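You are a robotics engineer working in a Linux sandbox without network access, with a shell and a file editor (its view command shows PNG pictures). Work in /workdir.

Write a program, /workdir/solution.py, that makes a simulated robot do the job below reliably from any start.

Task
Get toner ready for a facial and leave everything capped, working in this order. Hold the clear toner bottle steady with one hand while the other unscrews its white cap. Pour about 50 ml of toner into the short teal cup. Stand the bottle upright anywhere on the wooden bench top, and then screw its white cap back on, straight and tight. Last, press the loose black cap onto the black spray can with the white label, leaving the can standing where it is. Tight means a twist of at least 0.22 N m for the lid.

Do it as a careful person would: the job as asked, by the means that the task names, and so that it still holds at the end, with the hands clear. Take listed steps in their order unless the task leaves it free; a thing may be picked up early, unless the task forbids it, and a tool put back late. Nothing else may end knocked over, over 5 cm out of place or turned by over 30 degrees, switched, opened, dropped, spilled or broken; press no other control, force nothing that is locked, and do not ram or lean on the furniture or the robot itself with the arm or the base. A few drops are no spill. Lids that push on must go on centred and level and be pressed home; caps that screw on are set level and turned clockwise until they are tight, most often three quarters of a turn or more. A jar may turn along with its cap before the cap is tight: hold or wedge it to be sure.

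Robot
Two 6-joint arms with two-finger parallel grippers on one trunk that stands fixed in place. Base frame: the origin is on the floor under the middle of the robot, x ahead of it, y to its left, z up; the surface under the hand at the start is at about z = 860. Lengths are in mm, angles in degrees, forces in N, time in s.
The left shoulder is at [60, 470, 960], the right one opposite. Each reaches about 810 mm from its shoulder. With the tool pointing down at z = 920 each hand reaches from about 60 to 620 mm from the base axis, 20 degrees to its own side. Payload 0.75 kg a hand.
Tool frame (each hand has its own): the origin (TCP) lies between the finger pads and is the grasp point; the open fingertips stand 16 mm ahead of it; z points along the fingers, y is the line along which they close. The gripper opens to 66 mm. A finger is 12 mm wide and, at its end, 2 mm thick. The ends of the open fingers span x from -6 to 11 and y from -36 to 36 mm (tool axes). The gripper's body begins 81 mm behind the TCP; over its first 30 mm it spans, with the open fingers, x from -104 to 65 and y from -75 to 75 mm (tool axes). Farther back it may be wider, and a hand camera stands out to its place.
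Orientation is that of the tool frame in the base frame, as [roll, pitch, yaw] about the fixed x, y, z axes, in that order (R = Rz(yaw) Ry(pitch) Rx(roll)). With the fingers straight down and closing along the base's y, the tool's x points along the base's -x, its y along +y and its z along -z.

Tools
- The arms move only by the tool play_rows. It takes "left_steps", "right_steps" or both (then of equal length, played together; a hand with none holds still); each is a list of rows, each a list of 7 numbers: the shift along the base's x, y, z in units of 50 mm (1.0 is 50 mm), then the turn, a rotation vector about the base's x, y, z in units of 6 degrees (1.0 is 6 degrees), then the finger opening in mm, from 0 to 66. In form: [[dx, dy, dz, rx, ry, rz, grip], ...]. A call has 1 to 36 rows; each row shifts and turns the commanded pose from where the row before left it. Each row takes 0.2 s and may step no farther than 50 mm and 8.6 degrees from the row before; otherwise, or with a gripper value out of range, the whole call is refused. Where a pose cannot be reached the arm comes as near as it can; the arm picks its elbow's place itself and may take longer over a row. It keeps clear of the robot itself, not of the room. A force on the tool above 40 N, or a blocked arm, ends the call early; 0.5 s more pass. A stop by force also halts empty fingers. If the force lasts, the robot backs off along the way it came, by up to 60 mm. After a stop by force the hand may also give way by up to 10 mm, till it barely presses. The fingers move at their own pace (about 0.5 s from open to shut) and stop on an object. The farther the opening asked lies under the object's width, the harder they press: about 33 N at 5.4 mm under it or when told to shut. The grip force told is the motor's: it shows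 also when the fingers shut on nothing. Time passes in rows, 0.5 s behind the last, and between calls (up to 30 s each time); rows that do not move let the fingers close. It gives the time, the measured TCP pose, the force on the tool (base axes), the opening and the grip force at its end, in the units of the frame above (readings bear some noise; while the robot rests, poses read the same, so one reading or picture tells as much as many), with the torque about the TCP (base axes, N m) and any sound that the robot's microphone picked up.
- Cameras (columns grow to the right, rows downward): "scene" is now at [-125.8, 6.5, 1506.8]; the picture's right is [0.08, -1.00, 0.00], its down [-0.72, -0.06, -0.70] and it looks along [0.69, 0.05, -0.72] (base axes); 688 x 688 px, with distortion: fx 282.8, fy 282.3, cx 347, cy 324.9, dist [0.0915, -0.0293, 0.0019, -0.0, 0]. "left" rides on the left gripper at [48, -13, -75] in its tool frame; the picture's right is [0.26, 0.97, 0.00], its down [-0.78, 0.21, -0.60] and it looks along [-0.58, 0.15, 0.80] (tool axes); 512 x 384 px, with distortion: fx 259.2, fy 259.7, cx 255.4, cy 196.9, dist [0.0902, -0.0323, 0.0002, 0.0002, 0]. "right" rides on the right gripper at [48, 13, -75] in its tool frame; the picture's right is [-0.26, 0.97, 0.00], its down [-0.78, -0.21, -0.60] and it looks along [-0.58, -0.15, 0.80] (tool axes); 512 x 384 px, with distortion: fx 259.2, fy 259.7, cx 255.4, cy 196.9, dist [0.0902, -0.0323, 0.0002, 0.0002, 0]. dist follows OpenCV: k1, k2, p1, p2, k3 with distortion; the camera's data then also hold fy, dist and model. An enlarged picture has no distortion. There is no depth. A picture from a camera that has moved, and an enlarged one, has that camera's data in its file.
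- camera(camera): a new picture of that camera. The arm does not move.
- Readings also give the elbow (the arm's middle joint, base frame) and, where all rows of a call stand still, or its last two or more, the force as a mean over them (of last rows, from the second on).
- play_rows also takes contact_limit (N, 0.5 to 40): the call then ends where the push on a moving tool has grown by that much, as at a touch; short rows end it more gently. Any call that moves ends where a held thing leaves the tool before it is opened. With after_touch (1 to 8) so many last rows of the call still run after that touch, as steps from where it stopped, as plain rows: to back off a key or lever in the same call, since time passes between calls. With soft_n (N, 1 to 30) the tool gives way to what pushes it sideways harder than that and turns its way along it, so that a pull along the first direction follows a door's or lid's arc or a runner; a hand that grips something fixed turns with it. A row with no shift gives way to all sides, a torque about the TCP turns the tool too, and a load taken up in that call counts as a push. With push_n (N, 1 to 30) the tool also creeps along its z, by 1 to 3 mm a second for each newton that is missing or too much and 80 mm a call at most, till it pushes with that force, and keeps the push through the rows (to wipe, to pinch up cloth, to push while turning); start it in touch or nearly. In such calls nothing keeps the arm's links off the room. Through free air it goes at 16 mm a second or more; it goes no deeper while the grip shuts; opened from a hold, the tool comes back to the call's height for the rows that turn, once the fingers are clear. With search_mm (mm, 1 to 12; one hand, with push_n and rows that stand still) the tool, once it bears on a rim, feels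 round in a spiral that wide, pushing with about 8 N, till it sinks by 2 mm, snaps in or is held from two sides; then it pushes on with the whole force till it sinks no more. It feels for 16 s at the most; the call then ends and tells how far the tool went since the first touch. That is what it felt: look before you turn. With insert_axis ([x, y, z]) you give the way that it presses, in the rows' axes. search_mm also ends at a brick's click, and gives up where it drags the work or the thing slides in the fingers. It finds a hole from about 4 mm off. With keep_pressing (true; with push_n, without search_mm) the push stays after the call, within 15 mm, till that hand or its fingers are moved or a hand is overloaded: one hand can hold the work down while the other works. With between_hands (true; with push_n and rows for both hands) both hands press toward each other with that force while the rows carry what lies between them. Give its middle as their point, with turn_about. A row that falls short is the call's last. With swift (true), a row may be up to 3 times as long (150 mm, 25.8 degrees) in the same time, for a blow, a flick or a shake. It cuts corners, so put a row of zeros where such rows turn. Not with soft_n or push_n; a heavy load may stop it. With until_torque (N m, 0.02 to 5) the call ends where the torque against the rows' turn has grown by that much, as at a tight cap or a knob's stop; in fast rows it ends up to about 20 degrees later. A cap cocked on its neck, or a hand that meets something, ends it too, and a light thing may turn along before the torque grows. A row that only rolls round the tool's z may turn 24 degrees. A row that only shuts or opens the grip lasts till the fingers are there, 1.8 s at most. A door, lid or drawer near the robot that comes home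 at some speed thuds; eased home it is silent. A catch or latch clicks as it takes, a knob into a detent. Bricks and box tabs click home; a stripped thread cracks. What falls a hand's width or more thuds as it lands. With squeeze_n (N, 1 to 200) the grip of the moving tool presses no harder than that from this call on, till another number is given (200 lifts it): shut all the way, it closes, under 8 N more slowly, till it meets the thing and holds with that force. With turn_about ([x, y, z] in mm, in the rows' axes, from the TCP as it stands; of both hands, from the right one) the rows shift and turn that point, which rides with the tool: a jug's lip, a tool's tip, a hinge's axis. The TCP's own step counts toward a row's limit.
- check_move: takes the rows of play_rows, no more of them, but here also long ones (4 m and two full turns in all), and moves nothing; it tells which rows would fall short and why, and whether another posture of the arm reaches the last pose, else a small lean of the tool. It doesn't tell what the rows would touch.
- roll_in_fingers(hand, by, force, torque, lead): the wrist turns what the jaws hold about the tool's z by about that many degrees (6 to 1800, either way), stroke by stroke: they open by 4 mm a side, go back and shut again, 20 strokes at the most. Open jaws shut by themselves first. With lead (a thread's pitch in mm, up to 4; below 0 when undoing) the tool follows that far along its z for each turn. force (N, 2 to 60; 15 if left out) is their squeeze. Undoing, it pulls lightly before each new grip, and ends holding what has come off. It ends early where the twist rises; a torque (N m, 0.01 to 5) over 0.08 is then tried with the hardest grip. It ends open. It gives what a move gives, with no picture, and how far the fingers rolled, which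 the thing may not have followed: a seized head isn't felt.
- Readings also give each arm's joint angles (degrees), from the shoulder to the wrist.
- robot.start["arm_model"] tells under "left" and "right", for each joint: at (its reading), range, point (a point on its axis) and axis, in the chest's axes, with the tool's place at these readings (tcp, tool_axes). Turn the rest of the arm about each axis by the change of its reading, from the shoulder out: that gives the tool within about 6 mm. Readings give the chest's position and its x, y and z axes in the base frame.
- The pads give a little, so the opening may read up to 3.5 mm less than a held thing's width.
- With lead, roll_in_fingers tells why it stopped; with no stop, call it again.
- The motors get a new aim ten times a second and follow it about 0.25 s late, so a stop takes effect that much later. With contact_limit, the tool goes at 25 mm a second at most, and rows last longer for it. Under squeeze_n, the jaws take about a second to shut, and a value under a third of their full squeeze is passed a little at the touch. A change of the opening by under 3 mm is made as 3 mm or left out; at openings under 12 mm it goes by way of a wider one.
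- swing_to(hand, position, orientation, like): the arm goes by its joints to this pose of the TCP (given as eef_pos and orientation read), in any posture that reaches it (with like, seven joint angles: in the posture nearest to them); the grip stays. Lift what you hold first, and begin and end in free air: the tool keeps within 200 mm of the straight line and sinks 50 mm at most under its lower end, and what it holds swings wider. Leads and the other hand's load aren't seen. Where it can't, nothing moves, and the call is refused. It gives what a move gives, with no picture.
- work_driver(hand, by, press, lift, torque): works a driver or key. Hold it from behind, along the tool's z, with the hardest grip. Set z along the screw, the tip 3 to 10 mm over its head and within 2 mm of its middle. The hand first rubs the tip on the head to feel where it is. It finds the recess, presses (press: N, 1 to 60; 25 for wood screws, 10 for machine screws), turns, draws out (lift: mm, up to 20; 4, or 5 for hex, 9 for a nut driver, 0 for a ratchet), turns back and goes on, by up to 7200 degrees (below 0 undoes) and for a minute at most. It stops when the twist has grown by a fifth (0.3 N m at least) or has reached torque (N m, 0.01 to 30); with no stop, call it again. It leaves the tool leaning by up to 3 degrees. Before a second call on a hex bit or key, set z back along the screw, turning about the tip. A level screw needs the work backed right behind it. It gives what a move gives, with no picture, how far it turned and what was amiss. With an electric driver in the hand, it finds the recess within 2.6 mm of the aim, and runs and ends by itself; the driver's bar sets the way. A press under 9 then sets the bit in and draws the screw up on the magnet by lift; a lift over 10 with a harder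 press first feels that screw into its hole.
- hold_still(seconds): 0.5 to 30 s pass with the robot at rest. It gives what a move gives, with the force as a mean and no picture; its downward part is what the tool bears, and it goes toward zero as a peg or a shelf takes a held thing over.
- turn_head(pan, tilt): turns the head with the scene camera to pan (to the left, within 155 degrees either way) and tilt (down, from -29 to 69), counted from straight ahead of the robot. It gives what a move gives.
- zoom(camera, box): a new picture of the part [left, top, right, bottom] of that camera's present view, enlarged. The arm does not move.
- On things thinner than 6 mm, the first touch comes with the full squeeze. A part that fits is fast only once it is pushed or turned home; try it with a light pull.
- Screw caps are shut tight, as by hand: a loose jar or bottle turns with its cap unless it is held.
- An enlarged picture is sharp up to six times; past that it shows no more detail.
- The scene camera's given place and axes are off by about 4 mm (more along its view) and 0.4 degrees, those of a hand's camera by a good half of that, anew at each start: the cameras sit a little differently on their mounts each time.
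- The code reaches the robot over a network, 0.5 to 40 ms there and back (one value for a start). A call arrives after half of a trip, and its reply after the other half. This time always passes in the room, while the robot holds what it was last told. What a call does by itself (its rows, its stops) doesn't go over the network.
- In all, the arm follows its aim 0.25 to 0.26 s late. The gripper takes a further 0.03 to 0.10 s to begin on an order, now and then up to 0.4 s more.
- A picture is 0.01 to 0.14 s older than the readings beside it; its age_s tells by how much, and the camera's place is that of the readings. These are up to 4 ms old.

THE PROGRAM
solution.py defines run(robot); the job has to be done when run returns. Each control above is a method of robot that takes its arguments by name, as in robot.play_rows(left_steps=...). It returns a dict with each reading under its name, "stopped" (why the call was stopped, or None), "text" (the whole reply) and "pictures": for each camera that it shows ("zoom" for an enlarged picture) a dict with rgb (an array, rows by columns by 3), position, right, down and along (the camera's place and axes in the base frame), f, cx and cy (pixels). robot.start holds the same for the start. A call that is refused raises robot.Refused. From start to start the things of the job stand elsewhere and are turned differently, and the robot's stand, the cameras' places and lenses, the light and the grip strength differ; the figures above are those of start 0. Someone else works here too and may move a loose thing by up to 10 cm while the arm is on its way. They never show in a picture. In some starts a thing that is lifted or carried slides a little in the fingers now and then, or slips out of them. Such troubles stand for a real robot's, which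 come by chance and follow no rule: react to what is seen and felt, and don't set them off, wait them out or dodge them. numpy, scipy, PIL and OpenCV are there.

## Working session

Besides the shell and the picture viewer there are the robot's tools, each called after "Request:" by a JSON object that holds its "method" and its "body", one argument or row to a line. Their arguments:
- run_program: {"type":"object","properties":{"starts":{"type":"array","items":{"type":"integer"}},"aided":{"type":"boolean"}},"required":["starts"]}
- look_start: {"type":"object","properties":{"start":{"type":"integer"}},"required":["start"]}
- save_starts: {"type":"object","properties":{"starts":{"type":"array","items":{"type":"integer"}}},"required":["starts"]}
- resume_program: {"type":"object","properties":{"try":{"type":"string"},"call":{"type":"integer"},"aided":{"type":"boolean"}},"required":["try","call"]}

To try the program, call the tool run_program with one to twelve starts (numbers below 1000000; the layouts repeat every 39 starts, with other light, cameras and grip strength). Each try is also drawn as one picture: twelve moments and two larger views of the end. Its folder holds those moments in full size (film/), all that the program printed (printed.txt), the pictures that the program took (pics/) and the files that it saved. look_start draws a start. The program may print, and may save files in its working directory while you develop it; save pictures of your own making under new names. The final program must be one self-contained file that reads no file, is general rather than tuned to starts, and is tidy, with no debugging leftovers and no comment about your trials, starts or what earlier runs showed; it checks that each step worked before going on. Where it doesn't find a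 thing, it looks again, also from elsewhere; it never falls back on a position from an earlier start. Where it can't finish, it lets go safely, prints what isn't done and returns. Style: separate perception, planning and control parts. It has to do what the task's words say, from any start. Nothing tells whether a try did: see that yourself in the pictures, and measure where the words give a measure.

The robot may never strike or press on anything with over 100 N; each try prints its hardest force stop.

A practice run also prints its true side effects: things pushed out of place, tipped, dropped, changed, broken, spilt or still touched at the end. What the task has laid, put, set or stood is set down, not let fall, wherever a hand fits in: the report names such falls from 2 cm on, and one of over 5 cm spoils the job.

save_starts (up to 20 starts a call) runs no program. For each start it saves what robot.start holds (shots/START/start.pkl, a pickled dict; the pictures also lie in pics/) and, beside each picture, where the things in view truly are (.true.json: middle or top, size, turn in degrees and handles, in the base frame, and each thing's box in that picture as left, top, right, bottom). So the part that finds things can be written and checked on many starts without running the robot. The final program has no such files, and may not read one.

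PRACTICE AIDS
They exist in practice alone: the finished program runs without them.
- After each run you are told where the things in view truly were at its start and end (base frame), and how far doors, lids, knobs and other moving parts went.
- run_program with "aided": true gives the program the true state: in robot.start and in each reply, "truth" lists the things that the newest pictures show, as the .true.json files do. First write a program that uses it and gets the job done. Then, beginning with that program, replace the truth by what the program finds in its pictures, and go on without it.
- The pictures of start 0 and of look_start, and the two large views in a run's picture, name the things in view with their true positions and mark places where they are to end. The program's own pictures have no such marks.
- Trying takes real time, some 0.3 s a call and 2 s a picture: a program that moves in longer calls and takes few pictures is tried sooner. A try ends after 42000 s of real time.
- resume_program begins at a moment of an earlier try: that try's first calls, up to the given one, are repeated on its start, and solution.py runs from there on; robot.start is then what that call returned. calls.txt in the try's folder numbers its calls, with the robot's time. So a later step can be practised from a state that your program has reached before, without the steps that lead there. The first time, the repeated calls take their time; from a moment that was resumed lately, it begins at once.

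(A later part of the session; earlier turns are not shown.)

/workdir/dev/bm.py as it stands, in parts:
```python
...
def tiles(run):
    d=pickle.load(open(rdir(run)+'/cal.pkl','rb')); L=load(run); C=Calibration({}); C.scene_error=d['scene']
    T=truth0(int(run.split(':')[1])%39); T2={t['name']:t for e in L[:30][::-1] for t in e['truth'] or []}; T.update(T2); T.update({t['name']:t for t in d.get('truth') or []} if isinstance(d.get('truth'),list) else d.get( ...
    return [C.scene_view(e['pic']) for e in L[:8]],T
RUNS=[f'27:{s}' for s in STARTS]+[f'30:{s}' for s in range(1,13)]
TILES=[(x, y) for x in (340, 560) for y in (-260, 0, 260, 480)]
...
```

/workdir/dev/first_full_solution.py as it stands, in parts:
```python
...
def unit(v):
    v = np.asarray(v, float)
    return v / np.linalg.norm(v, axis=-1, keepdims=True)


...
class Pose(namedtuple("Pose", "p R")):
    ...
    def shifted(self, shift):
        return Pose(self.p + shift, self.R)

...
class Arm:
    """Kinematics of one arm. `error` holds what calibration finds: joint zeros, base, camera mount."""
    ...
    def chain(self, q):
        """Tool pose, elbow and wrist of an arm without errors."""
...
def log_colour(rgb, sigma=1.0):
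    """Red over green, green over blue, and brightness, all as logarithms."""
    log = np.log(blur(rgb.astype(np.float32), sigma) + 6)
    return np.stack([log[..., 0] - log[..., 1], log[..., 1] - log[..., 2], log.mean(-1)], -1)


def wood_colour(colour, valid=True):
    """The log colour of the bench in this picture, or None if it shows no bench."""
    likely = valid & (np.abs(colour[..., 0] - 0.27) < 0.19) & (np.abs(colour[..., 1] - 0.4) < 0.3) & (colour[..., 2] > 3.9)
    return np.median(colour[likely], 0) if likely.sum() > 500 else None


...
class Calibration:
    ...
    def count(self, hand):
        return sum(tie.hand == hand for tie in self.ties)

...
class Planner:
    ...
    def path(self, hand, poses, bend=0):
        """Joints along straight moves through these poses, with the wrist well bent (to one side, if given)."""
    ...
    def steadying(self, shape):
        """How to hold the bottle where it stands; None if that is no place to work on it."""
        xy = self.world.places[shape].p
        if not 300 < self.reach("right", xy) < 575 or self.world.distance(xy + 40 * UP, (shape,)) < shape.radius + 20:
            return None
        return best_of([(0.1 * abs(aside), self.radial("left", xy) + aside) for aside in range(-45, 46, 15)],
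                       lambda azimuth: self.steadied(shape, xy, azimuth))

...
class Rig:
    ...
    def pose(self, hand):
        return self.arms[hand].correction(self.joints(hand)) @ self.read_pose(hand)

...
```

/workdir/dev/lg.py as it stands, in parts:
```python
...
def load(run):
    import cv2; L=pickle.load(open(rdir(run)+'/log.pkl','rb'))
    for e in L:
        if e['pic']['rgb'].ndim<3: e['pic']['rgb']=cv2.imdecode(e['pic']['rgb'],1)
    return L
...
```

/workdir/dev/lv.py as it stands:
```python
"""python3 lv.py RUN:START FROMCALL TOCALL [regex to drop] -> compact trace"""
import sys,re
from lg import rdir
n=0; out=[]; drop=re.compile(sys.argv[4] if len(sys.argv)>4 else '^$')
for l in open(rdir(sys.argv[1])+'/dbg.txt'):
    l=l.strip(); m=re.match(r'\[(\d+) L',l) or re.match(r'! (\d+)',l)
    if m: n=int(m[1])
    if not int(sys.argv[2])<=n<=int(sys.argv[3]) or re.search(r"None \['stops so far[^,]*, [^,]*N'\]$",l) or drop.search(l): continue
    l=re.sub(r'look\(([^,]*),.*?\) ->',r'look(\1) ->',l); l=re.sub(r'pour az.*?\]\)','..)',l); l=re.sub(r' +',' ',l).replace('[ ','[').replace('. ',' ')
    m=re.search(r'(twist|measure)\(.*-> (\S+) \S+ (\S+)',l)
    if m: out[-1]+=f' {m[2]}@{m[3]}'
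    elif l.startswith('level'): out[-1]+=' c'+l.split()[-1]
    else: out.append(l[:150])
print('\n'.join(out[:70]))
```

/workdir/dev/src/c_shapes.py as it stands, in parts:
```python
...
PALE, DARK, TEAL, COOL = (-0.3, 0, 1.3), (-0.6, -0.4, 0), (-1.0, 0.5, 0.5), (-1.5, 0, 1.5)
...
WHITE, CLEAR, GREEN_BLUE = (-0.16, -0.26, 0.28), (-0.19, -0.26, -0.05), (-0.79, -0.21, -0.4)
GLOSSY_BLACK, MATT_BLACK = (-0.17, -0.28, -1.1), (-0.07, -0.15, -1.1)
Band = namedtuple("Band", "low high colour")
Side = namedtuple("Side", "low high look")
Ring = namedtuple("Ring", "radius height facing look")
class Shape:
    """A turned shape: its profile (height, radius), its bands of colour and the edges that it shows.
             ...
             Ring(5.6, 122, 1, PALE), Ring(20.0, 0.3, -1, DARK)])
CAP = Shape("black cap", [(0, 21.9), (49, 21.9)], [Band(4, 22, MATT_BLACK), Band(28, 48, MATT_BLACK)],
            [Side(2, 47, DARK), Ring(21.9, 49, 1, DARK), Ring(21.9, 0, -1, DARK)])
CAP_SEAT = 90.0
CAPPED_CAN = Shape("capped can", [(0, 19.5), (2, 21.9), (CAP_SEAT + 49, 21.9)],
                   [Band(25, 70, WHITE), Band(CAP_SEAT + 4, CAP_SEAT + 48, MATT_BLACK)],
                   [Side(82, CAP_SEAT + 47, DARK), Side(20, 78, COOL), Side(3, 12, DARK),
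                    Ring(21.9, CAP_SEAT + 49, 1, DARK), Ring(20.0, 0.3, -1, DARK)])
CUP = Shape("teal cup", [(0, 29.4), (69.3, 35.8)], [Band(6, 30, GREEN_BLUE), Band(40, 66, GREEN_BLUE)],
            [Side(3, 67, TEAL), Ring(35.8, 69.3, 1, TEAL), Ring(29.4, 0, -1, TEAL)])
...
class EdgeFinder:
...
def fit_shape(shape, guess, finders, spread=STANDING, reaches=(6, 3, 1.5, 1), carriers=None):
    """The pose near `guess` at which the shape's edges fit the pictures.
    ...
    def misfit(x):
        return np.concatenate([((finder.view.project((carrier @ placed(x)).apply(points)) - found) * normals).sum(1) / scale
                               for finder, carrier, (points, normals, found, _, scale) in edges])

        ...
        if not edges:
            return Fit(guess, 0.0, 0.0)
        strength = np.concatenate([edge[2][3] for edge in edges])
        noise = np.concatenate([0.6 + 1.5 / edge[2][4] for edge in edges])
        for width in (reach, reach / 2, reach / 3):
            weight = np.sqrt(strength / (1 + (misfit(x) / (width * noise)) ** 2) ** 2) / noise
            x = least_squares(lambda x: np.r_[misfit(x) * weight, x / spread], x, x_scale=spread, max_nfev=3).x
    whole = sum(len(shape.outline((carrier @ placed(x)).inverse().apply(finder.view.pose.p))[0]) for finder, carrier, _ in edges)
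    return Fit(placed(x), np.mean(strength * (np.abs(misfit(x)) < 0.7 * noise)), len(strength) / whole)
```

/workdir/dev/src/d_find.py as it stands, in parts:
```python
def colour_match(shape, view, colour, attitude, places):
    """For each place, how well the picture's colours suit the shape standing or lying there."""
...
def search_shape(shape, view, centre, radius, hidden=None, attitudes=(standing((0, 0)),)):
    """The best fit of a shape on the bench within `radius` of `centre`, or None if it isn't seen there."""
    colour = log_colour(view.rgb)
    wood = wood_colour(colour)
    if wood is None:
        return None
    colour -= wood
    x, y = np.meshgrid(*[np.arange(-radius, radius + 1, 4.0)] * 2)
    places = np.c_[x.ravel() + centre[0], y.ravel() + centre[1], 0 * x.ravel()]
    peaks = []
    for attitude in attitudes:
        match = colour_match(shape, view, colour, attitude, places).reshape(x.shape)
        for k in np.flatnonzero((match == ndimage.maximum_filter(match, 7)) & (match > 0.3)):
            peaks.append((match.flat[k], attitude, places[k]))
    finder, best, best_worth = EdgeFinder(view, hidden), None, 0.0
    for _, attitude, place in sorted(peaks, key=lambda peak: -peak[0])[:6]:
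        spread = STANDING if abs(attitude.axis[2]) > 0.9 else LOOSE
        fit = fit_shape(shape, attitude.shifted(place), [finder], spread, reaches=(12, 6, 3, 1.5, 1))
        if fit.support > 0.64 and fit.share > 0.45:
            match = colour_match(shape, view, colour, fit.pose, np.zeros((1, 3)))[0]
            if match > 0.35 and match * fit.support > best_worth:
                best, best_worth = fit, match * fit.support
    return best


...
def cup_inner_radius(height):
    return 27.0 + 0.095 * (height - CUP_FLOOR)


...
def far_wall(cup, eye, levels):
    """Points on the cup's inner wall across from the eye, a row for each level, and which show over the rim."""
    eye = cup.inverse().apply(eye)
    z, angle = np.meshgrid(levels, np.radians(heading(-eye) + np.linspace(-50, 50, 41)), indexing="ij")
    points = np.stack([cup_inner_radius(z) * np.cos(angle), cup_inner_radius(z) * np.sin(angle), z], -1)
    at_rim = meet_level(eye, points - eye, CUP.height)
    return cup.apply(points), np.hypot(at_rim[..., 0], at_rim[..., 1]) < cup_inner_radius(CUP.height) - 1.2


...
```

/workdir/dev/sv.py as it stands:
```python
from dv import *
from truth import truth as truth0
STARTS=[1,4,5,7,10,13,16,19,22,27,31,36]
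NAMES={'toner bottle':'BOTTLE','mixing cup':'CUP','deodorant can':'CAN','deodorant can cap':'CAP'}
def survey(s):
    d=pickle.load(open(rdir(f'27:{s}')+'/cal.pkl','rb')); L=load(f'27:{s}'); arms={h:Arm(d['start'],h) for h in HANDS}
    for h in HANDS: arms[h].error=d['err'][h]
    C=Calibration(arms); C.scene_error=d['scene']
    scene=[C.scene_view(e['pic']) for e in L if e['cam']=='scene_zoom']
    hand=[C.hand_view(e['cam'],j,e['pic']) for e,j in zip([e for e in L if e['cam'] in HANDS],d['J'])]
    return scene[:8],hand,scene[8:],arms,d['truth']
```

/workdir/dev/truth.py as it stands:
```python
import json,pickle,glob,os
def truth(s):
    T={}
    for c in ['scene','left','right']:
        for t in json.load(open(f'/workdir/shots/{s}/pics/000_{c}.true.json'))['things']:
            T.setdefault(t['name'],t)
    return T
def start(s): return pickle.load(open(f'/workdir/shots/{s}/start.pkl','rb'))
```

View /workdir/dev/v.png

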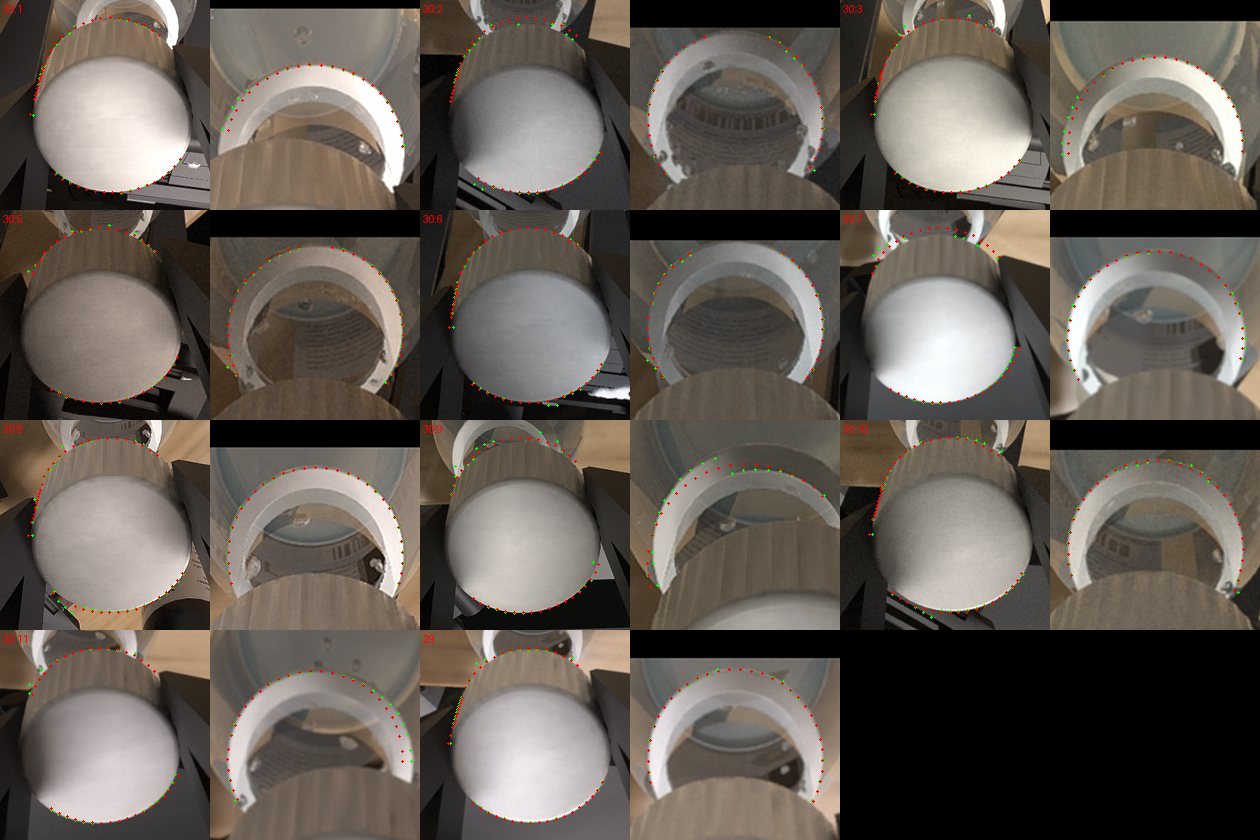

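```bash
cd /workdir/dev; cat > t36.py <<'E'
from dv import *
for s in (1,3,6,7,9,11):
    L=load(f'30:{s}'); out=[]; last=None
    for i,e in enumerate(L):
        if e['loads']['left'] and ('recap' in e['tag'] or 'seat' in e['tag'] or 'unscrew' in e['tag'] or 'take' in e['tag']):
            T={t['name']:t for t in e['truth']}; z=round(e['tool']['left'][0][2]-860,1); tz=T.get('toner bottle',{}).get('foot_top_z',[0])[0]-860
            if last is None or abs(z-last)>.4: out.append(f"{e['tag'].split(':')[0]}:{e['tag'].split('/')[-2][-8:]} z{z} foot{tz:.0f}"); last=z
    print(s,' | '.join(out))
E
python3 t36.py | cut -c1-700;  python3 lv.py 30:9 245 296 'stops so|doubtful' | cut -c1-150
```

```text
1 113:unscrew z63.7 foot0 | 116:unscrew z64.5 foot1 | 120:unscrew z65.6 foot2 | 168:unscrew z67.1 foot2 | 196:lift z71.0 foot6 | 364:take z68.8 foot1 | 367:take z70.0 foot2 | 377:lift z72.4 foot4 | 382:seat_lid z73.9 foot6 | 399:seat_lid z68.7 foot0 | 409:seat_lid z71.8 foot3
3 104:unscrew z66.7 foot0 | 107:unscrew z69.0 foot2 | 138:lift z77.4 foot10 | 378:take z69.6 foot0 | 381:take z70.7 foot1 | 387:lift z71.8 foot2 | 392:seat_lid z72.8 foot3 | 408:seat_lid z69.1 foot0
6 137:unscrew z64.6 foot0 | 297:take z68.9 foot0
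7 116:unscrew z68.5 foot0 | 143:lift z73.0 foot4 | 317:take z70.2 foot0 | 327:lift z71.1 foot1 | 333:seat_lid z72.2 foot2 | 349:seat_lid z69.6 foot0 | 358:seat_lid z70.9 foot1 | 370:seat_lid z69.8 foot0 | 375:seat_lid z71.0 foot1
9 106:unscrew z66.2 foot0 | 109:unscrew z66.8 foot1 | 145:lift z73.7 foot7 | 274:take z68.1 foot1 | 277:take z69.3 foot2 | 287:lift z72.2 foot5 | 294:seat_lid z75.8 foot8 | 305:seat_lid z72.1 foot5 | 316:seat_lid z70.9 foot3 | 321:seat_lid z73.4 foot5 | 335:seat_lid z74.1 foot6 | 347:seat_lid z75.7 foot7 | 361:seat_lid z77.6 foot9
11 105:unscrew z67.6 foot1 | 108:unscrew z69.4 foot2 | 140:lift z73.7 foot7 | 311:take z66.7 foot1 | 314:take z68.0 foot2 | 325:seat_lid z70.4 foot5 | 330:seat_lid z72.9 foot7 | 342:seat_lid z69.8 foot4 | 354:seat_lid z68.0 foot2 | 356:seat_lid z69.4 foot3
[247 L100 t275] recap()
[247 L100 t275] steady_bottle()
[247 L100 t275] set_down(left,.)
L101 work_spot() -> left q[60 29 105 -1 -33 1.] [364.6 -59.2 68.2] az-60
L103 check_grip(left,(scene)) -> True grip[66.2 0.4 9.4] tilt0.8 mid[365.7 -60.2 101.6] true[362 -56 102.]
[254 L103 t288] release(left)
L105 look(open bottle) -> [365.3 -61 0 ] true[362 -57 69.]
L105 steadying(open bottle) -> left q[60 21 123 -1 -42 -0.] [365.3 -61 66 ] az-60
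[258 L105 t292] take(open bottle,.)
L107 look(open bottle) -> [365.3 -61 0 ] true[362 -57 69.]
L107 steadying(open bottle) -> left q[60 21 123 -1 -42 -0.] [365.3 -61 66 ] az-60
L109 look(open bottle) -> [365.3 -61 0 ] true[362 -57 69.]
L109 close(left,open bottle) -> None left [366.5 -60.1 68.1] F[1 -1.2 -3.2] w46.7 ff33.0
[273 L109 t304] take(white cap,.)
L111 look(white cap) -> [367.3 -320.4 -0 ] true[366 -318 9.]
L111 take(right,white cap,(90)) -> right q[26 2 114 2 64 1.] [367.3 -320.4 20.5] az26
L113 look(white cap) -> [367.8 -320.6 -0 ] true[366 -318 9.]
L113 close(right,white cap) -> None right [368.4 -320.8 21.4] F[0.3 0.2 -2.2] w28.5 ff33.0
[285 L113 t314] lift(right)
L114 check_grip(right,(scene)) -> True grip[0.8 -0 20.2] tilt0.7 mid[368.5 -321.1 38.1] true[368 -319 37.]
[287 L114 t316] seat_lid()
L115 look(bottle's collar) -> [371.9 -60.8 119.3] trueNone
L116 lid_azimuth([371.9 -60.8 979.3]) -> right q[53 35 39 1 106 -139.] [371 -61 161.2] az-167
L119 check_grip(right,(scene,right)) -> True grip[-1.9 0.3 22.4] tilt2.2 mid[370 -62.3 171.4] true[366 -59 172.]
L120 look(bottle's collar) -> [372 -60.6 119.3] trueNone
L121 check_grip(right) -> True grip[-1.2 1.7 22.4] tilt0.1 mid[372.9 -61.9 152 ] true[369 -57 153.]
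L121 lid_height() -> 141.21 right [372 -59.5 163.7] F[13.5 18.6 14.1] w28.5 ff33.1
L121 lid_height() -> 141.21 right [372 -59.5 163.7] F[13.5 18.6 14.1] w28.5 ff33.1
L122 check_grip(right) -> True grip[1.1 2.8 25.7] tilt1.0 mid[374.9 -61.5 147.1] true[368 -56 151.]
L123 look(bottle's collar) -> [371.4 -59.6 119.3] trueNone
L124 check_grip(right) -> True grip[1.9 2.9 25.7] tilt0.3 mid[372.5 -60.4 153.7] true[365 -55 158.]
L124 lid_height() -> 140.33 right [367.3 -57.6 165.9] F[13.2 20.5 15 ] w28.5 ff32.9
L124 lid_height() -> 140.33 right [367.3 -57.6 165.9] F[13.2 20.5 15 ] w28.5 ff32.9
L125 check_grip(right) -> True grip[3.5 4 28 ] tilt1.0 mid[372.9 -60.1 147.1] true[363 -54 154.]
L126 look(bottle's collar) -> [372.2 -59.6 119.3] trueNone
L127 check_grip(right) -> True grip[3.9 3.7 28 ] tilt0.4 mid[372 -59.7 153.5] true[362 -54 160.]
L127 lid_height() -> 140.39 right [365.8 -56.7 168.2] F[15.6 20.3 12.8] w28.5 ff33.0
L127 lid_height() -> 140.39 right [365.8 -56.7 168.2] F[15.6 20.3 12.8] w28.5 ff33.0
L128 check_grip(right) -> True grip[5.3 4.8 30.4] tilt1.1 mid[373.6 -59.5 147 ] true[362 -54 156.]
L129 look(bottle's collar) -> [373 -60.4 119.3] trueNone
L130 check_grip(right) -> True grip[5.3 4.8 30.4] tilt0.3 mid[372.7 -60.1 153.5] true[361 -54 162.]
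L130 lid_height() -> 138.32 right [365.2 -58.1 168.5] F[15.5 21.9 10.6] w28.5 ff33.4
L130 lid_height() -> 138.32 right [365.2 -58.1 168.5] F[15.5 21.9 10.6] w28.5 ff33.4
L131 check_grip(right) -> True grip[5.7 4.9 30.7] tilt0.7 mid[373.2 -61.1 147 ] true[361 -55 156.]
L132 look(bottle's collar) -> [374.8 -60.8 119.3] trueNone
L133 check_grip(right) -> True grip[5.9 5 30.7] tilt0.5 mid[373.6 -60.2 153.7] true[361 -54 163.]
L133 lid_height() -> 131.66 right [366.7 -57.2 162.2] F[17 24.6 8.2] w28.5 ff32.9
L133 lid_height() -> 128.41 right [366.8 -59.2 158.9] F[15.5 21.8 11.4] w28.5 ff33.1
```

```bash
cd /workdir/dev
python3 lv.py 30:3 160 372 'stops so' | sed -E 's/ c([0-9.]+) ([0-9.]+)@tilt([0-9]+)\.[0-9]/ \1:\2@\3/g; s/\.00@/@/g' | cut -c1-1100 | head -24; cat t28.py
```

```text
[166 L59 t228] lift(left)
L60 check_grip(left,(scene)) -> True grip[66.4 -1.3 16 ] tilt3.6 mid[315.8 -75.2 93.4] true[318 -77 75.]
L62 look(teal cup) -> [545.7 413.2 -0 ] true[545 415 35.]
L62 pour() -> pour az3 side1 h[157, 132, 112, 97, 92, 92] q[7 11 132 29 -44 -51.]
L64 look(teal cup) -> [545.4 413.2 -0 ] true[545 415 35.]
L64 watch(..) -> [59.1 37.2 40.8 26.7 24.1 126.7]
L66 look(teal cup) -> [545.3 413.2 -0 ] true[545 415 35.] 0.09:0@35
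L68 check_grip(left,(scene,right)) -> True grip[80.6 -0.9 21.1] tilt36.2 mid[542.6 476.9 91.2] true[541 480 90.]
[182 L68 t251] run_toner(pour az3 side1 h[157, 132, 112, 97, 92, 92] q[7 11 132 29 -44 -51.],58) 0.02:0@57 0.03:0@58 0.01:0@59 0.02:0@60 0.01:0@61 0.02:0@62 0.01:0@63 0.01:0@64 0.05:0@64 0.13:0@66 0.15:0@67 0.30:20.54@68 0.30:20.54@68 0.23:0@68
EXC run_toner Trouble("the toner's level is lost from view")
EXC pour Trouble("the toner's level is lost from view")
[210 L82 t265] let_go()
[211 L82 t271] set_down(left,.)
L83 put_aside(left) -> left q[21 -6 150 1 -39 3.] [428.7 321.4 83.3] az-22
L85 check_grip(left,(scene)) -> True grip[83.4 -1.7 20 ] tilt1.4 mid[429.5 320.6 96.6] true[430 322 96.]
[218 L85 t284] release(left)
L87 look(open bottle) -> [429.9 318.9 -0 ] true[430 320 69.]
[224 L87 t292] pour()
[224 L87 t292] take(open bottle,.)
L89 look(open bottle) -> [430 319 -0.] true[430 320 69.]
L89 take(left,open bottle,(10,20)) -> left q[21 -19 162 1 -33 2.] [430 319 66.] az-22
L91 look(open bottle) -> [430.1 318.9 -0 ] true[430 320 69.]
L91 close(left,open bottle) -> None left [431.2 317.5 67.7] F[2 -1.9 -13.1] w46.9 ff32.6
[238 L91 t306] lift(left)
from dv import *
import sys
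run=sys.argv[1]; L=load(run); idx=[int(x) for x in sys.argv[2:]]; ims=[]; lab=[]
for i in idx:
    rig,W,pl,e=replay(run,i,L); v=V(e); f=fit_shape(CUP,W.places[CUP],[EdgeFinder(v,W.hider((CUP,)))],(8,8,3,.3,.3)); lev,c=read_level(v,f.pose)
    im=v.rgb.copy(); pts,sh=far_wall(f.pose,v.pose.p,np.array([lev]))
    for u,w in v.project(pts[0,::4]): cv2.circle(im,(int(u),int(w)),1,(255,0,0),-1)
    h,w=im.shape[:2]; ims.append(im[:,(w-h)//2:(w+h)//2]); lab.append(f'{i} l{lev:.1f} c{c:.2f} {cup_volume(lev):.0f}ml s{f.support:.2f}')
montage(ims,lab,4,300)
```

```bash
cd /workdir/dev; python3 lv.py 30:3 239 372 'stops so|look|take|close' | sed -E 's/ c([0-9.]+) ([0-9.]+)@tilt([0-9]+)\.[0-9]/ \1:\2@\3/g; s/\.00@/@/g' | cut -c1-1100 | head -12; python3 t28.py 30:3 78 79 81 $(python3 - <<'E'
import sys; sys.path.insert(0,'/workdir/dev')
from lg import *
L=load('30:3'); m=[i for i,e in enumerate(L) if 'measure' in e['tag']]; print(*m[-9:])
E
)
```

```text
[255 L100 t330] run_toner(pour az13 side1 h[157, 132, 112, 97, 92, 92] q[15 10 128 62 -46 -72.],58) 0.01:0@57 0.03:0@58 0.04:0@59 0.17:0@60 0.19:0@61 0.22:0@62 0.23:0@63 0.19:0@63 0.33:56.25@65 0.06:0@35
L111 check_grip(left,(scene,right)) -> True grip[64.4 -0 22.8] tilt35.2 mid[531 468.7 104.7] true[530 468 107.]
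[276 L111 t342] run_toner(pour az13 side1 h[157, 132, 112, 97, 92, 92] q[15 10 128 62 -46 -72.],62.00) 0.02:0@62 0.04:0@62 0.02:0@63 0.04:0@64 0.03:0@65 0.08:0@66 0.04:0@67 0.07:0@68 0.07:0@69 0.06:0@70 0.06:0@71 0.04:0@73 0.05:0@73 0.04:0@75 0.06:0@75 0.04:0@76 0.05:0@77 0.07:0@79 0.04:0@79 0.05:0@80 0.05:0@81 0.11:0@83 0.09:0@83 0.09:0@84 0.08:0@86 0.17:0@86 0.03:0@88 0.03:0@88 0.06:0@89 0.05:0@90 0.04:0@91 0.08:0@92 0.06:0@93 0.10:0@94 0.15:0@96 0.39:54.92@96 0.64:64.89@35 0.65:64.61@35
[351 L149 t383] recap()
[351 L149 t383] steady_bottle()
[351 L149 t383] set_down(left,.)
L150 work_spot() -> left q[71 23 105 53 -27 -39.] [308.6 -60.2 68.3] az-50 cpu3
L152 check_grip(left,(scene)) -> True grip[62.3 -0.1 22 ] tilt1.8 mid[308.9 -57.6 102.3] true[309 -58 101.]
[358 L152 t399] release(left)
L154 steadying(open bottle) -> left q[64 18 129 2 -47 2.] [307.9 -60.5 66 ] az-65
L156 steadying(open bottle) -> left q[64 18 129 2 -47 2.] [307.8 -60.6 66 ] az-65
```

View /workdir/dev/v.png

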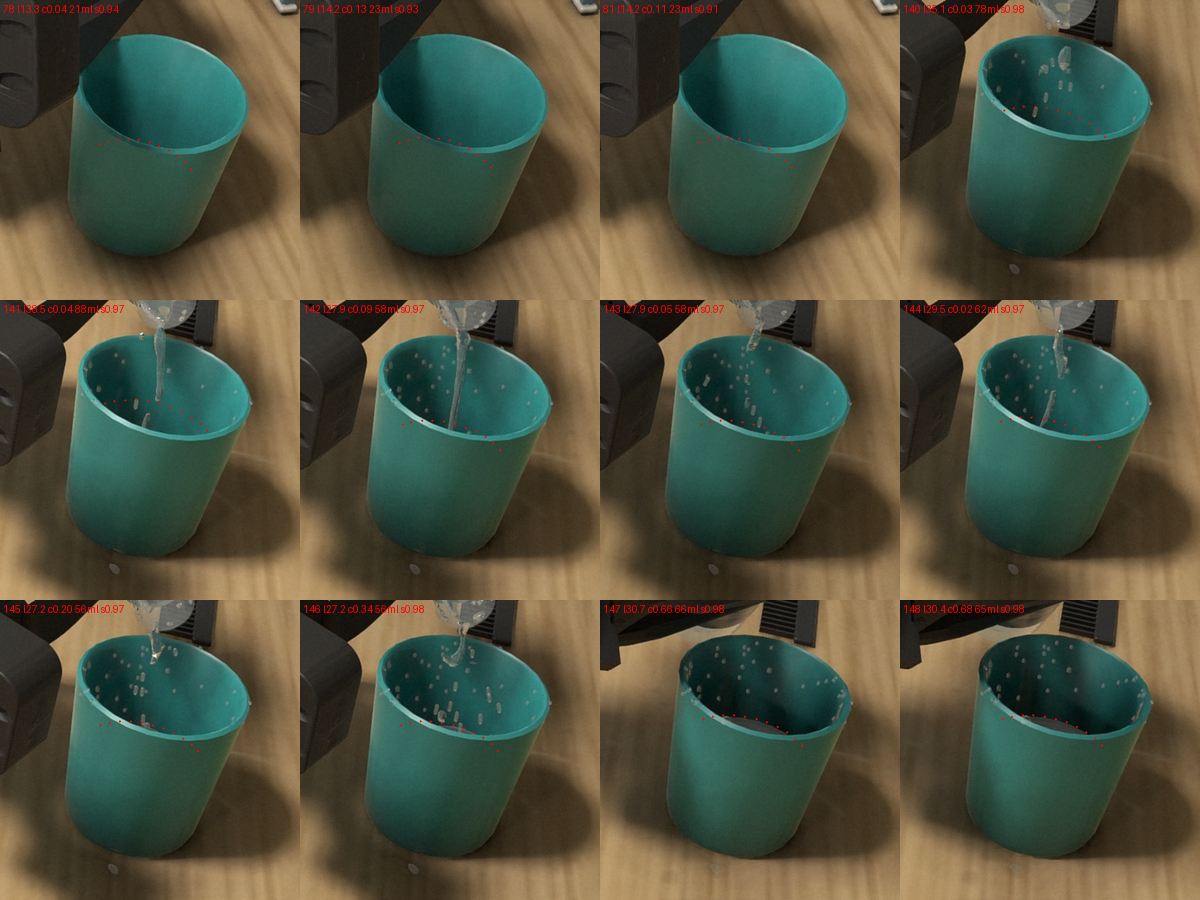

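View /workdir/start0/pics/000_right.png

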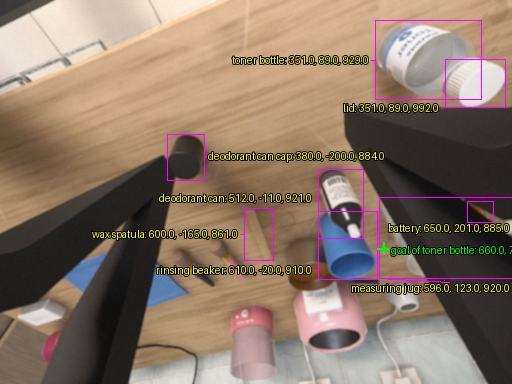

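```bash
cd /workdir/dev; python3 - <<'E'
from truth import *
from dv import *
a=Arm(start(0),'right'); print(a.upper,a.fore,a.tool,a.crank,a.shoulder,a.limits.tolist())
D=[]
for s in range(39):
    T=truth(s); c=T['mixing cup']['centre']; D.append((round(np.hypot(c[0]-60,c[1]+470)),s,int(c[0]),int(c[1])))
print(sorted(D)[::-1][:14])
for q2 in (20,30,40,50,60,70,90): print(q2,round(np.linalg.norm(a.chain(np.array([0,0,q2,0,0,0.]))[2]-a.shoulder)),end='; ')
E
```

```text
305.8733397993359 299.9722987210653 199.71887742524493 11.223788805642783 [  59.71 -469.81  960.  ] [[-175.0, 175.0], [-104.0, 70.0], [2.0, 178.0], [-175.0, 175.0], [-105.0, 126.0], [-175.0, 175.0]]
[(1050, 26, 548, 460), (1035, 31, 520, 457), (1035, 6, 602, 412), (1023, 9, 604, 396), (1022, 30, 459, 471), (1017, 32, 523, 435), (1009, 3, 545, 415), (995, 19, 464, 439), (989, 13, 488, 422), (981, 24, 627, 331), (980, 28, 519, 396), (978, 29, 557, 372), (966, 12, 351, 451), (962, 20, 535, 366)]
20 604; 30 598; 40 587; 50 571; 60 552; 70 528; 90 468; 
```

```bash
cd /workdir/dev; cp -r src src_run030; python3 - <<'E'
def sub(f,a,b,n=1):
    s=open('src/'+f).read(); assert s.count(a)>=1,(f,a); open('src/'+f,'w').write(s.replace(a,b) if n==0 else s.replace(a,b,n))
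f='c_shapes.py'
sub(f,'''CAP = Shape("black cap", [(0, 21.9), (49, 21.9)], [Band(4, 22, MATT_BLACK), Band(28, 48, MATT_BLACK)],
            [Side(2, 47, DARK), Ring(21.9, 49, 1, DARK), Ring(21.9, 0, -1, DARK)])
CAP_SEAT = 90.0
CAPPED_CAN = Shape("capped can", [(0, 19.5), (2, 21.9), (CAP_SEAT + 49, 21.9)],
                   [Band(25, 70, WHITE), Band(CAP_SEAT + 4, CAP_SEAT + 48, MATT_BLACK)],
                   [Side(82, CAP_SEAT + 47, DARK), Side(20, 78, COOL), Side(3, 12, DARK),
                    Ring(21.9, CAP_SEAT + 49, 1, DARK), Ring(20.0, 0.3, -1, DARK)])
''','''CAP = Shape("black cap", [(0, 21.6), (48.8, 21.6)], [Band(4, 22, MATT_BLACK), Band(28, 48, MATT_BLACK)],
            [Side(2, 47, DARK), Ring(21.6, 48.8, 1, DARK), Ring(21.6, 0.2, -1, DARK)])
CAPPED_CAN = Shape("capped can", [(0, 19.5), (2, 21.9), (83, 21.9), (90, 21.6), (139.5, 21.6)],
                   [Band(25, 70, WHITE), Band(94, 138, MATT_BLACK)],
                   [Side(92, 137, DARK), Side(20, 78, COOL), Side(3, 12, DARK), Ring(21.6, 139.5, 1, DARK), Ring(20.0, 0.3, -1, DARK)])
''')
sub(f,'np.abs(misfit(x)) < 0.7 * noise)), len(strength) / whole)\n','''np.abs(misfit(x)) < noise)), len(strength) / whole)


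def best_fit(shape, guess, shifts, finders, **options):
    """Like fit_shape, but a poor fit is also tried from the guess moved by each of these shifts."""
    best = fit_shape(shape, guess, finders, **options)
    for shift in shifts:
        if best.support < 0.9:
            fit = fit_shape(shape, guess.shifted(shift), finders, **options)
            best = fit if fit.support > best.support + 0.04 else best
    return best


def in_depth(view, pose):
    """Shifts over the bench toward a camera and away from it, which a picture hardly tells apart."""
    return np.outer([-11, 11], unit((pose.p - view.pose.p) * [1, 1, 0]))
''')
f='d_find.py'
sub(f,'''        fit = fit_shape(shape, attitude.shifted(place), [finder], spread, reaches=(12, 6, 3, 1.5, 1))
''','''        guess = attitude.shifted(place)
        fit = best_fit(shape, guess, in_depth(view, guess), [finder], spread=spread, reaches=(8, 4, 2, 1.2))
''')
sub(f,'[:6]:','[:4]:')
sub(f,'if match > 0.35 and','if match > 0.3 and')
sub(f,'cup_inner_radius(CUP.height) - 1.2','cup_inner_radius(CUP.height) - 2')
E
cat > bm2.py <<'E'
from bm import *
import time
for run in RUNS[int(sys.argv[1])::2]:
    vs,T=tiles(run); out=[]; t0=time.time()
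    for n,k in [*NAMES.items(),(None,'LID'),(None,'CAPPED_CAN')]:
        S=globals()[k]; c=np.array(T[n]['centre']) if n else np.zeros(3); good=[]; bad=[]
        for v,t in zip(vs,TILES):
            f=search_shape(S,v,t,145)
            if f:
                col=log_colour(v.rgb); col-=wood_colour(col); m=colour_match(S,v,col,f.pose,np.zeros((1,3)))[0]; d=np.hypot(*(f.pose.p-c)[:2])
                (good if d<12 else bad).append('%.2f/%.2f'%(f.support,m)+('' if d<12 else '@%d,%d'%tuple(f.pose.p[:2])))
        out.append(k[:6]+' '+(max(good) if good else '-')+(' BAD '+' '.join(bad) if bad else ''))
    print(run,' | '.join(out),'t%.0f'%(time.time()-t0),flush=True)
E
export OMP_NUM_THREADS=1; (python3 bm2.py 0 > b0.txt & python3 bm2.py 1 > b1.txt; wait); cat b0.txt b1.txt | cut -c1-230
```

```text
27:1 BOTTLE 0.95/0.74 | CUP 0.98/0.66 | CAN 0.98/0.79 | CAP 1.00/0.66 | LID - | CAPPED - t13
27:5 BOTTLE 0.99/0.52 | CUP 0.99/0.60 | CAN 0.97/0.78 | CAP 1.00/0.69 | LID - BAD 0.73/0.50@470,140 | CAPPED - BAD 0.75/0.46@439,11 t15
27:10 BOTTLE 1.00/0.75 | CUP 0.99/0.66 | CAN 0.93/0.83 | CAP 1.00/0.72 | LID - BAD 0.69/0.40@344,96 0.66/0.57@436,131 | CAPPED - t15
27:16 BOTTLE 1.00/0.81 BAD 0.81/0.55@404,11 | CUP 0.97/0.59 | CAN 0.99/0.81 | CAP 1.00/0.66 | LID - BAD 0.66/0.61@598,-67 | CAPPED - t13
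27:22 BOTTLE 0.95/0.74 | CUP 0.95/0.39 | CAN 0.99/0.79 | CAP 1.00/0.65 | LID - | CAPPED - BAD 0.77/0.41@423,51 t14
27:31 BOTTLE 1.00/0.53 | CUP 1.00/0.67 | CAN 0.95/0.78 | CAP 1.00/0.56 | LID - | CAPPED - t12
30:1 BOTTLE 0.95/0.74 | CUP 0.98/0.66 | CAN 0.98/0.79 | CAP 1.00/0.66 | LID - | CAPPED - BAD 0.97/0.32@491,-71 t13
30:3 BOTTLE 0.92/0.78 BAD 0.73/0.52@395,17 | CUP 0.98/0.68 | CAN 1.00/0.78 | CAP 1.00/0.65 | LID - BAD 0.69/0.48@469,-66 0.72/0.46@471,-51 | CAPPED - BAD 0.82/0.38@454,-57 t13
30:5 BOTTLE 0.99/0.52 | CUP 0.99/0.61 | CAN 0.98/0.78 | CAP 1.00/0.69 | LID - BAD 0.69/0.47@470,140 | CAPPED - BAD 0.75/0.45@439,11 t14
30:7 BOTTLE 1.00/0.72 | CUP 0.98/0.61 | CAN 0.96/0.84 | CAP 1.00/0.63 | LID - BAD 0.65/0.56@549,21 | CAPPED - t13
30:9 BOTTLE 1.00/0.80 | CUP 1.00/0.70 | CAN 0.94/0.77 | CAP 1.00/0.42 | LID - | CAPPED - t13
30:11 BOTTLE 1.00/0.80 | CUP 1.00/0.64 | CAN 0.98/0.79 | CAP 1.00/0.66 | LID - BAD 0.76/0.48@486,68 0.66/0.55@501,58 | CAPPED - t12
27:4 BOTTLE 0.89/0.58 | CUP 0.97/0.66 | CAN 0.93/0.80 | CAP 1.00/0.70 | LID - BAD 0.69/0.38@518,144 | CAPPED - t15
27:7 BOTTLE 1.00/0.73 | CUP 0.98/0.62 | CAN 0.96/0.86 | CAP 1.00/0.64 | LID - | CAPPED - t13
27:13 BOTTLE 0.99/0.81 | CUP 0.99/0.69 | CAN 0.88/0.80 | CAP 0.92/0.61 | LID - | CAPPED - t14
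27:19 BOTTLE 1.00/0.74 | CUP 0.97/0.67 | CAN 0.87/0.81 | CAP 1.00/0.67 | LID - | CAPPED - t11
27:27 BOTTLE 1.00/0.77 BAD 0.80/0.50@409,189 | CUP 0.97/0.57 | CAN 0.97/0.82 | CAP 1.00/0.65 | LID - | CAPPED - BAD 0.96/0.42@453,58 t12
27:36 BOTTLE 1.00/0.72 | CUP 0.99/0.66 | CAN 0.98/0.80 | CAP 1.00/0.62 | LID - | CAPPED - BAD 0.69/0.42@445,-63 t15
30:2 BOTTLE 1.00/0.79 | CUP 0.97/0.64 | CAN 0.95/0.82 BAD 0.68/0.33@330,113 | CAP 1.00/0.65 | LID - BAD 0.70/0.76@382,-47 | CAPPED - t16
30:4 BOTTLE 0.89/0.58 | CUP 0.97/0.66 | CAN 0.94/0.80 | CAP 1.00/0.69 | LID - | CAPPED - t14
30:6 BOTTLE 1.00/0.81 | CUP 0.99/0.73 | CAN 0.99/0.81 | CAP 1.00/0.68 | LID - BAD 0.82/0.70@541,78 | CAPPED - t11
30:8 BOTTLE 1.00/0.73 BAD 0.81/0.47@399,12 | CUP 1.00/0.71 | CAN 0.93/0.75 | CAP 1.00/0.71 | LID - | CAPPED - t15
30:10 BOTTLE 1.00/0.76 | CUP 0.99/0.66 | CAN 0.92/0.83 | CAP 1.00/0.73 | LID - BAD 0.65/0.41@344,95 0.65/0.57@436,130 | CAPPED - t15
30:12 BOTTLE 1.00/0.73 | CUP 0.98/0.64 | CAN 0.89/0.65 | CAP 1.00/0.66 | LID - | CAPPED - BAD 0.71/0.45@436,158 t13
```

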